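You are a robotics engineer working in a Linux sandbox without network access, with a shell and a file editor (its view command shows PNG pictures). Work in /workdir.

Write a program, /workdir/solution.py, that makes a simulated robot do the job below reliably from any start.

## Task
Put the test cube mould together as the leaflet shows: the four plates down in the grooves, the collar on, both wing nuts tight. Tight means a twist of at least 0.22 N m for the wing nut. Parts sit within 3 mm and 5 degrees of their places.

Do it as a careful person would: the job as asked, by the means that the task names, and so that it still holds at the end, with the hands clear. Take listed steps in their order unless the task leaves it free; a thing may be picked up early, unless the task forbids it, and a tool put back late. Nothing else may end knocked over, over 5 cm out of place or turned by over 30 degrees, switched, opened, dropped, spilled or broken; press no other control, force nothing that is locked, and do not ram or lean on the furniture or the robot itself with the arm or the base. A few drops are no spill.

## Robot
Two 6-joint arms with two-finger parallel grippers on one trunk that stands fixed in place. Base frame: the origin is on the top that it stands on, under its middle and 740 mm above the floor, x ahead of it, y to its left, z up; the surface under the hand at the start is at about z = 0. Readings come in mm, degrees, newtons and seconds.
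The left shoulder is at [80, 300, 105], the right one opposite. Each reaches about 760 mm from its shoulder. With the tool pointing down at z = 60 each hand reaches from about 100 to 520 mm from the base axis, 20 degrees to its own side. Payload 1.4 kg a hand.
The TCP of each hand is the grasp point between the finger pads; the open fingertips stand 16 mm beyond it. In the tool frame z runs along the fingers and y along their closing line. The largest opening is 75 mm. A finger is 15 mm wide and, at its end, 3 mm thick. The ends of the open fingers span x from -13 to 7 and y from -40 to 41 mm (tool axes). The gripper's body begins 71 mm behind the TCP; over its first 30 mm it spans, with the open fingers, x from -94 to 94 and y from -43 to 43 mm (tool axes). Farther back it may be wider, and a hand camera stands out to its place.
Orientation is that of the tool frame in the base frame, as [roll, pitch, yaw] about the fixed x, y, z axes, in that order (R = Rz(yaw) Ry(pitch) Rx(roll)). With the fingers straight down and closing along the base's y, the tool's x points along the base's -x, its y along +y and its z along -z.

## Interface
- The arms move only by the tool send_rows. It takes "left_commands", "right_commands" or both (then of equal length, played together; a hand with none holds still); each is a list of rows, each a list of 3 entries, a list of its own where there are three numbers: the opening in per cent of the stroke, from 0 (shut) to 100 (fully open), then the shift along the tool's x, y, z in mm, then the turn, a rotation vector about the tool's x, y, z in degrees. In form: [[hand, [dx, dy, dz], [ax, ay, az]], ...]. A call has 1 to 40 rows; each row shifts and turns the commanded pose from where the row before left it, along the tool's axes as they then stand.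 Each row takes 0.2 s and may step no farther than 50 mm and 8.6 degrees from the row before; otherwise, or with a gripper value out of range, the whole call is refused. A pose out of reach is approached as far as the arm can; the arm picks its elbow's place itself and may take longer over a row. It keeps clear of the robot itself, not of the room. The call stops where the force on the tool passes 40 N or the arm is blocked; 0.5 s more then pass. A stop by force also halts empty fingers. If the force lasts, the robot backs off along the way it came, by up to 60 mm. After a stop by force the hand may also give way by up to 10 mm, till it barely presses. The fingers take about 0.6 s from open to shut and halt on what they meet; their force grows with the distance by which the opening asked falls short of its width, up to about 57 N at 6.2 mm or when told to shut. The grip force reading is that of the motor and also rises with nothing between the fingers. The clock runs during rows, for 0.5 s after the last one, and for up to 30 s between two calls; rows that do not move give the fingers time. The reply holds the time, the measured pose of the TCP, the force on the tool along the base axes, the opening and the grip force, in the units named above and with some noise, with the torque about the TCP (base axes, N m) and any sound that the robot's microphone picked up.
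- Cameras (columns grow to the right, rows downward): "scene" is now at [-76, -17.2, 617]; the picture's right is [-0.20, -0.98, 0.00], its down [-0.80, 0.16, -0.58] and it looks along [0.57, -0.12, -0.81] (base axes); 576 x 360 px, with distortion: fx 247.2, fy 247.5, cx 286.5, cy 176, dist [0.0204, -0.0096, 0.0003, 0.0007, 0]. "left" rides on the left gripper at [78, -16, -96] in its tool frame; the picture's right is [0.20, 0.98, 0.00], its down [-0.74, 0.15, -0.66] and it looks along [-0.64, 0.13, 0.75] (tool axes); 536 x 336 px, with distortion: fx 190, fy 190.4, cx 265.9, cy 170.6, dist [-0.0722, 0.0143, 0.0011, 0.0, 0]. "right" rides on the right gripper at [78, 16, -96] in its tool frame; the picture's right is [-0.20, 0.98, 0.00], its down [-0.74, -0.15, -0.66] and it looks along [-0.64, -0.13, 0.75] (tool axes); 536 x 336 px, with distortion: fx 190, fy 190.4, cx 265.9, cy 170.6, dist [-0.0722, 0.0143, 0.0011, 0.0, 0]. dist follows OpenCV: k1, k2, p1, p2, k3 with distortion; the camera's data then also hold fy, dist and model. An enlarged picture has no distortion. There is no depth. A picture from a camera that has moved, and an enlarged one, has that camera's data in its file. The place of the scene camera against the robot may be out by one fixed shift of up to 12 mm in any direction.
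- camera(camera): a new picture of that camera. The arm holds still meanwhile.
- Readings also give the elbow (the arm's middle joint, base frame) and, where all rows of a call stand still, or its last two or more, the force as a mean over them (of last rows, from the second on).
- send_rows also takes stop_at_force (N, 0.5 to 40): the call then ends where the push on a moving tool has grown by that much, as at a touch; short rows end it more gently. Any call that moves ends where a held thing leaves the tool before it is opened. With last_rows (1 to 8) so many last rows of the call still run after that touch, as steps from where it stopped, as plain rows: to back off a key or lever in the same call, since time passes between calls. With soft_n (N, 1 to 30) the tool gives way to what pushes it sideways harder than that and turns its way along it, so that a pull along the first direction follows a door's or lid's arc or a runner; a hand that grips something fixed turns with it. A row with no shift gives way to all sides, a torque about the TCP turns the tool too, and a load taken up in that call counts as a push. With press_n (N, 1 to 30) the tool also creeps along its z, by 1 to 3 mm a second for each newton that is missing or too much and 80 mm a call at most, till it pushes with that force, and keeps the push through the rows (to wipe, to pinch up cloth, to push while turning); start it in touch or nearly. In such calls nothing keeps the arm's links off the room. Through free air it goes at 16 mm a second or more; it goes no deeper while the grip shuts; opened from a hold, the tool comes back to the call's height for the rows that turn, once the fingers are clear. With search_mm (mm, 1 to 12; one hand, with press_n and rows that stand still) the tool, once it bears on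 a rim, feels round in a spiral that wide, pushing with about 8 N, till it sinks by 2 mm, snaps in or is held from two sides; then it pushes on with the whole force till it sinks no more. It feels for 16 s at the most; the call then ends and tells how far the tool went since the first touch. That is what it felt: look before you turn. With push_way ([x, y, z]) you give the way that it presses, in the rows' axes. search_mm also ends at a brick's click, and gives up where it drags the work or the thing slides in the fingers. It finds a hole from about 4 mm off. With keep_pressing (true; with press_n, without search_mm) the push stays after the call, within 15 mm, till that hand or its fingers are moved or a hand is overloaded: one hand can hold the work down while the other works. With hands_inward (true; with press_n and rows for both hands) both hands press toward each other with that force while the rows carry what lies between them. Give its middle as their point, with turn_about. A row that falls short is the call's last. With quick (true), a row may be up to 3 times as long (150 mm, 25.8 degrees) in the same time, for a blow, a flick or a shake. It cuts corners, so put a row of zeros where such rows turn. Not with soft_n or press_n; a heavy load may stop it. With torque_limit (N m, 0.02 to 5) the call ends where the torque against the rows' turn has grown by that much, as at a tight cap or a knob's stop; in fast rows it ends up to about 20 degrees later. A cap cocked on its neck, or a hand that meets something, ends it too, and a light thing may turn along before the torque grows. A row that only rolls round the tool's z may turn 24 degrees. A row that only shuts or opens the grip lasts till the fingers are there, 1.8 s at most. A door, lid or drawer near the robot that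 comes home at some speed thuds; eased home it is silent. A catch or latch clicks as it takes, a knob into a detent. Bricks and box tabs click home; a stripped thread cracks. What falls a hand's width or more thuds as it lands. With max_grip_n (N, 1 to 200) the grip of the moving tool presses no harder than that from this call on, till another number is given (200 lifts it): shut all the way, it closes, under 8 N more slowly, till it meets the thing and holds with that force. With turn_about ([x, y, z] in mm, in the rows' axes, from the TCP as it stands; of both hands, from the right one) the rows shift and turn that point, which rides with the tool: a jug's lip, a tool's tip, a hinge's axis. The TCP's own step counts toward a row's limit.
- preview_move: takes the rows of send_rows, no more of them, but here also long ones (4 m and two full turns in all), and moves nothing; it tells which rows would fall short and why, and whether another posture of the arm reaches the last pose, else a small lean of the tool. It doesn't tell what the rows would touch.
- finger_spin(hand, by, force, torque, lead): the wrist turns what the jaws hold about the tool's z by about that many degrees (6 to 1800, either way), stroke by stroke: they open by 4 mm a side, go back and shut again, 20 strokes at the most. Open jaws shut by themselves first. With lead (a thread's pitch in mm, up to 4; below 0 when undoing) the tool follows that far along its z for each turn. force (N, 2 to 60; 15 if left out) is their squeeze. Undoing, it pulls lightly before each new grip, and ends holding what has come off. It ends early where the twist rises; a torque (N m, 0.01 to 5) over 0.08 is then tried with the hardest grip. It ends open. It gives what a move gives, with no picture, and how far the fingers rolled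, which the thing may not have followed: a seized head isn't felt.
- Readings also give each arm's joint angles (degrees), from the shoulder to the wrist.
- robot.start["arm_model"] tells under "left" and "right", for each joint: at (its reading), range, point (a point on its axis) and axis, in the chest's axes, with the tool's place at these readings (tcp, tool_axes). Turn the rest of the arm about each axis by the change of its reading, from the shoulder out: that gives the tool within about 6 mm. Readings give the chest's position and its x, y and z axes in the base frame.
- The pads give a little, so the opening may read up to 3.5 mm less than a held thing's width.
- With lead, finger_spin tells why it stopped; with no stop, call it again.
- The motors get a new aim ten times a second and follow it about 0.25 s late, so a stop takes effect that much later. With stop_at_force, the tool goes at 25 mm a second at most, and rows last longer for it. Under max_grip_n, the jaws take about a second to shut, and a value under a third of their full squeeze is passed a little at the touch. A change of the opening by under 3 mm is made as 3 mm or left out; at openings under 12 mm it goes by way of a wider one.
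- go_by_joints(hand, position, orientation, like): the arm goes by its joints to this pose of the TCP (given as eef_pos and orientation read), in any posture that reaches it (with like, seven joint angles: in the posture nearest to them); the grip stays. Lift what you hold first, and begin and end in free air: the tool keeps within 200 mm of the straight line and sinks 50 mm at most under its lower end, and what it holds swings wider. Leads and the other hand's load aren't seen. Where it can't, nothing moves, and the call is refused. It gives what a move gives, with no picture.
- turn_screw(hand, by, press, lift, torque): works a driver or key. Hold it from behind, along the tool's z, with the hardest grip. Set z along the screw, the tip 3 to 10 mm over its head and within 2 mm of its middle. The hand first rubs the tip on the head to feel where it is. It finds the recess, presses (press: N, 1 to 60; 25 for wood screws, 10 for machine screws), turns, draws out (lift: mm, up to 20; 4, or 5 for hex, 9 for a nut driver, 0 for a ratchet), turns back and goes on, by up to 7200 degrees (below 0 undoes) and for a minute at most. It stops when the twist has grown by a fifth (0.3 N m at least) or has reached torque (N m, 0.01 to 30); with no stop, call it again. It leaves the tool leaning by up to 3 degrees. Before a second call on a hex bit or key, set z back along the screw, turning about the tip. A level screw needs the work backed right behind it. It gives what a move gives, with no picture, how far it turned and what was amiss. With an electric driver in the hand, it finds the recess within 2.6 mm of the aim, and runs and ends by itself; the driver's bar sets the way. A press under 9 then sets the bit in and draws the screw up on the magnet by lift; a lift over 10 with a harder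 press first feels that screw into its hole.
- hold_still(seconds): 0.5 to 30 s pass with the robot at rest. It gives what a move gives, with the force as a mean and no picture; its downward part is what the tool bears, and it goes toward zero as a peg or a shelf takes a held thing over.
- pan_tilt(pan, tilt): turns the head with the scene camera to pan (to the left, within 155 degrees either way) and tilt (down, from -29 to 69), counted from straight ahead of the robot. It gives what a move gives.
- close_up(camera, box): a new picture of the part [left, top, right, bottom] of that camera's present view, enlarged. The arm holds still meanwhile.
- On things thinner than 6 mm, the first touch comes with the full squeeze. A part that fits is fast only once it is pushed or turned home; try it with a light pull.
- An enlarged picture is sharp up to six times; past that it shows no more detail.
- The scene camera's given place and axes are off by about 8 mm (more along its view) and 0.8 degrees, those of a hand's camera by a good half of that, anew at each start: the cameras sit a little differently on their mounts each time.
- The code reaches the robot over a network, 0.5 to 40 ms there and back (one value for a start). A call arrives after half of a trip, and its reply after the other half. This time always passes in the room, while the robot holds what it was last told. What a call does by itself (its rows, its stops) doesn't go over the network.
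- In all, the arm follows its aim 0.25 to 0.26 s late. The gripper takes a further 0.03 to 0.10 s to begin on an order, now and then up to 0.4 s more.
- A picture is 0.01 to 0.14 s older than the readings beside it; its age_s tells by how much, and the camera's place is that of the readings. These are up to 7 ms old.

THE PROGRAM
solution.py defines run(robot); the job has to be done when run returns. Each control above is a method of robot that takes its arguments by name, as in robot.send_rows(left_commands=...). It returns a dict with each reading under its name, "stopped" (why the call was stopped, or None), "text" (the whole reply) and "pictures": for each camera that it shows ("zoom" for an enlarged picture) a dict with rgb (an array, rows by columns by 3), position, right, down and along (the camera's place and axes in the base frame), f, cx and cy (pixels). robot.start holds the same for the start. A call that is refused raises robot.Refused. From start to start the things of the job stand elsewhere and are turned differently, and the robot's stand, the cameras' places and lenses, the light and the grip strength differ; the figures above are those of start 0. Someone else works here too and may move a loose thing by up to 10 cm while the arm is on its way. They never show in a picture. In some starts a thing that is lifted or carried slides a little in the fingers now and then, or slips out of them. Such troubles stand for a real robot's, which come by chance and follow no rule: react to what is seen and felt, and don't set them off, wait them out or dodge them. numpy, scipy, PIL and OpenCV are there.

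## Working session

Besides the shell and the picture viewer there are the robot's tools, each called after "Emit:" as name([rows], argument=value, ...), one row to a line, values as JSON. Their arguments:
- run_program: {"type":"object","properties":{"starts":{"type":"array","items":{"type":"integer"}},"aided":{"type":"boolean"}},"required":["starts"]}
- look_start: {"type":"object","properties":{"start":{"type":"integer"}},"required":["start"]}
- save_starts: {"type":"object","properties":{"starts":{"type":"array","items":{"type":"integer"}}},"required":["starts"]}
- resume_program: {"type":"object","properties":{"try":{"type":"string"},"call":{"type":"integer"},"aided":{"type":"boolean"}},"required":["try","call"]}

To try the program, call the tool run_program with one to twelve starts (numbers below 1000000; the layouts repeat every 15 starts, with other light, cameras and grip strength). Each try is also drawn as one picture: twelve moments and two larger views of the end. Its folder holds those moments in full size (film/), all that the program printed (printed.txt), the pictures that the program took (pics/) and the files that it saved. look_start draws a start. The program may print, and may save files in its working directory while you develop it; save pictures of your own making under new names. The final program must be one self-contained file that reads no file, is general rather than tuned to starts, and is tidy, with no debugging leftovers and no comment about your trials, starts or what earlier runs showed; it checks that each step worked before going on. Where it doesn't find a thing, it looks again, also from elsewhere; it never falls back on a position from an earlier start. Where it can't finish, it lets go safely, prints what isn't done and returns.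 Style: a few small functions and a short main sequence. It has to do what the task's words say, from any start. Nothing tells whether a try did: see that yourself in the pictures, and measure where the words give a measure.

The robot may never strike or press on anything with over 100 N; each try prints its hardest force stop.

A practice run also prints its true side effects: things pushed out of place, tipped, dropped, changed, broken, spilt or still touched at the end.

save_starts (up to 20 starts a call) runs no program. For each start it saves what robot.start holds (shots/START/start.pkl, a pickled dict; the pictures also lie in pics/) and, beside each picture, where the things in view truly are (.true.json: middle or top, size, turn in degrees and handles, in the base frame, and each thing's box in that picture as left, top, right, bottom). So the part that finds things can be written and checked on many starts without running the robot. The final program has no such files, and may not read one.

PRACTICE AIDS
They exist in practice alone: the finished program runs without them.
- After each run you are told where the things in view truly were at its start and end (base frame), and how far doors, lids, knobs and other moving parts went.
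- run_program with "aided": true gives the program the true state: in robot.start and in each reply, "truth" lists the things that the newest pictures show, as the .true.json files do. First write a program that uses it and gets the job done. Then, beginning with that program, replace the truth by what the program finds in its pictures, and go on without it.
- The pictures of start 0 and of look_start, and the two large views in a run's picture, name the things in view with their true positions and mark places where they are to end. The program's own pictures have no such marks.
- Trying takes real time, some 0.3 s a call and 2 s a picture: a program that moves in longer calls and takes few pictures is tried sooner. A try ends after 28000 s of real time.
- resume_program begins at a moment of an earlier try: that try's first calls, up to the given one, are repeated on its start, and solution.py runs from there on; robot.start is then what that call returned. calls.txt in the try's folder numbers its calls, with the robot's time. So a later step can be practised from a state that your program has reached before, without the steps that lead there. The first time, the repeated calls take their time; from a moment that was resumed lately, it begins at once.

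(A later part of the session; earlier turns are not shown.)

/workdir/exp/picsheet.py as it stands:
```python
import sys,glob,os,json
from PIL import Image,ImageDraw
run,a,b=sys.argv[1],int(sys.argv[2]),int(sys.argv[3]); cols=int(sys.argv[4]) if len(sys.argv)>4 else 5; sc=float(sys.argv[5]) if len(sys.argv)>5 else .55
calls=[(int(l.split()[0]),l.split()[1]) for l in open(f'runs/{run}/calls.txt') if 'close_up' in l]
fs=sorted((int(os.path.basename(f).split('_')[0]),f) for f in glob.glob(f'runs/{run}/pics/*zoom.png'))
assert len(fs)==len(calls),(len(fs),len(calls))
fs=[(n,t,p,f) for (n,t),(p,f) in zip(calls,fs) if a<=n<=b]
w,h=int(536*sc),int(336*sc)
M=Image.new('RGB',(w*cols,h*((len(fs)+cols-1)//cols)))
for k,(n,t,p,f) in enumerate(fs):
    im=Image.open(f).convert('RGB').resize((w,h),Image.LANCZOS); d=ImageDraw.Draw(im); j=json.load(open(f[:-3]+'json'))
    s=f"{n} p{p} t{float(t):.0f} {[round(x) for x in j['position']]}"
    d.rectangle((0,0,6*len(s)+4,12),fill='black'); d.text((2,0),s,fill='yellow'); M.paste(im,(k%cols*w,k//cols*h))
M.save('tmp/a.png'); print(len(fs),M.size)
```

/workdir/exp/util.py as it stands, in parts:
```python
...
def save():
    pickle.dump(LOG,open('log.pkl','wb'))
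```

View /workdir/tmp/c.png

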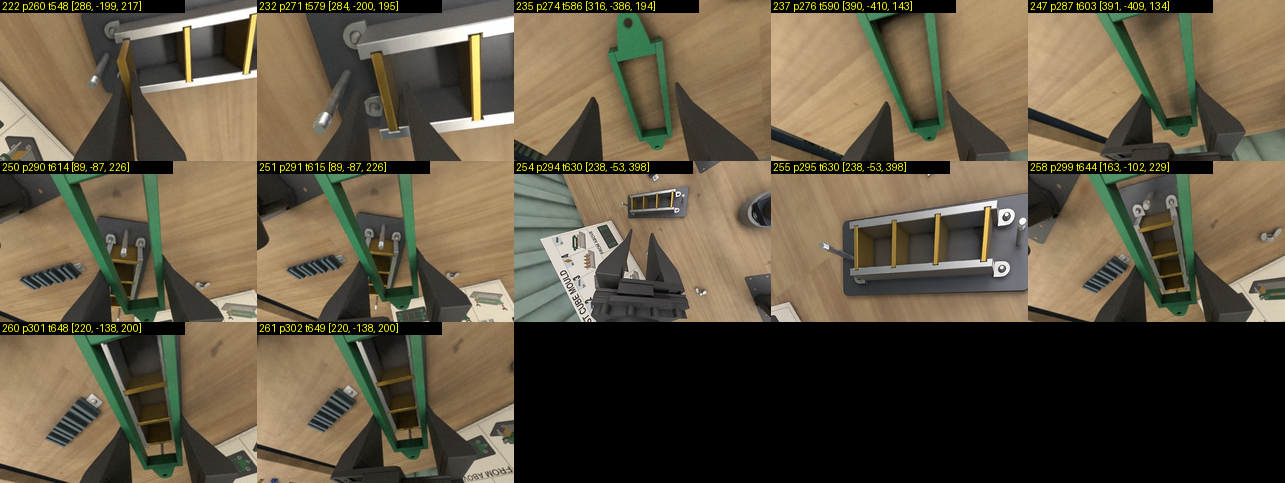

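```bash
cd /workdir && python3 - 040_start121 220 290 6 .4 < exp/picsheet.py; cp tmp/a.png tmp/c.png; python3 - 040_start115 250 320 6 .4 < exp/picsheet.py; python3 - <<'E'
from PIL import Image
a,b=Image.open('tmp/c.png'),Image.open('tmp/a.png')
W=Image.new('RGB',(a.width,a.height+b.height+10),'white'); W.paste(a,(0,0)); W.paste(b,(0,a.height+10)); W.save('tmp/b.png')
E
```

```text
17 (1284, 402)
16 (1284, 402)
```

View /workdir/tmp/b.png

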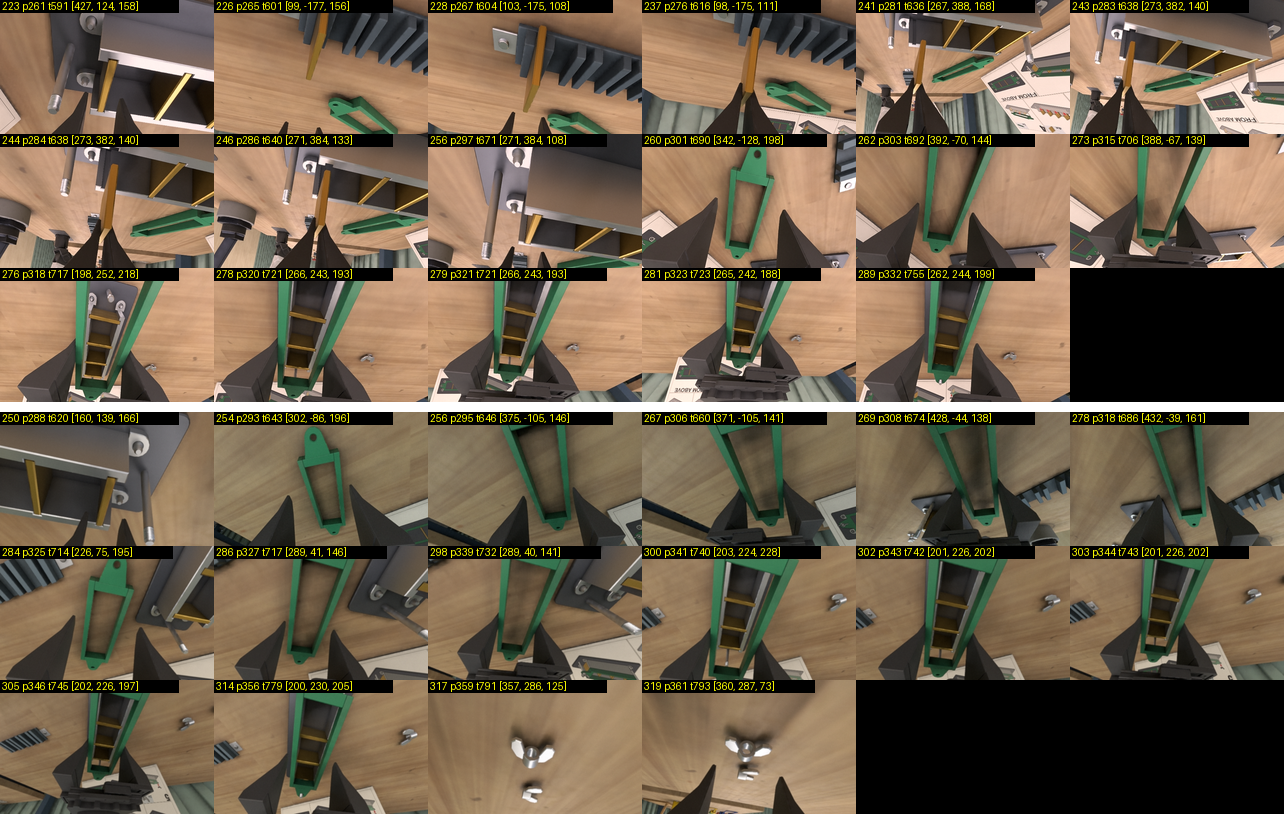

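```bash
cd /workdir && cmp solution.py runs/040_start125/solution.py && echo same-as-tested; grep -nE "open\(|pickle|dbg|truth|imwrite|TIME_CAP|sleep" solution.py | grep -v is_open; grep -n "print(" solution.py
```

```text
same-as-tested
2189:            print('Once more:', trouble)
2205:            print(f'The {arm.hand} hand is not clear yet:', trouble)
2217:        print('The mould is together and both nuts are tight.')
2220:        print(f'Giving up: {trouble}. Not done:', ', '.join(undone + ['tightening the nuts']))
```

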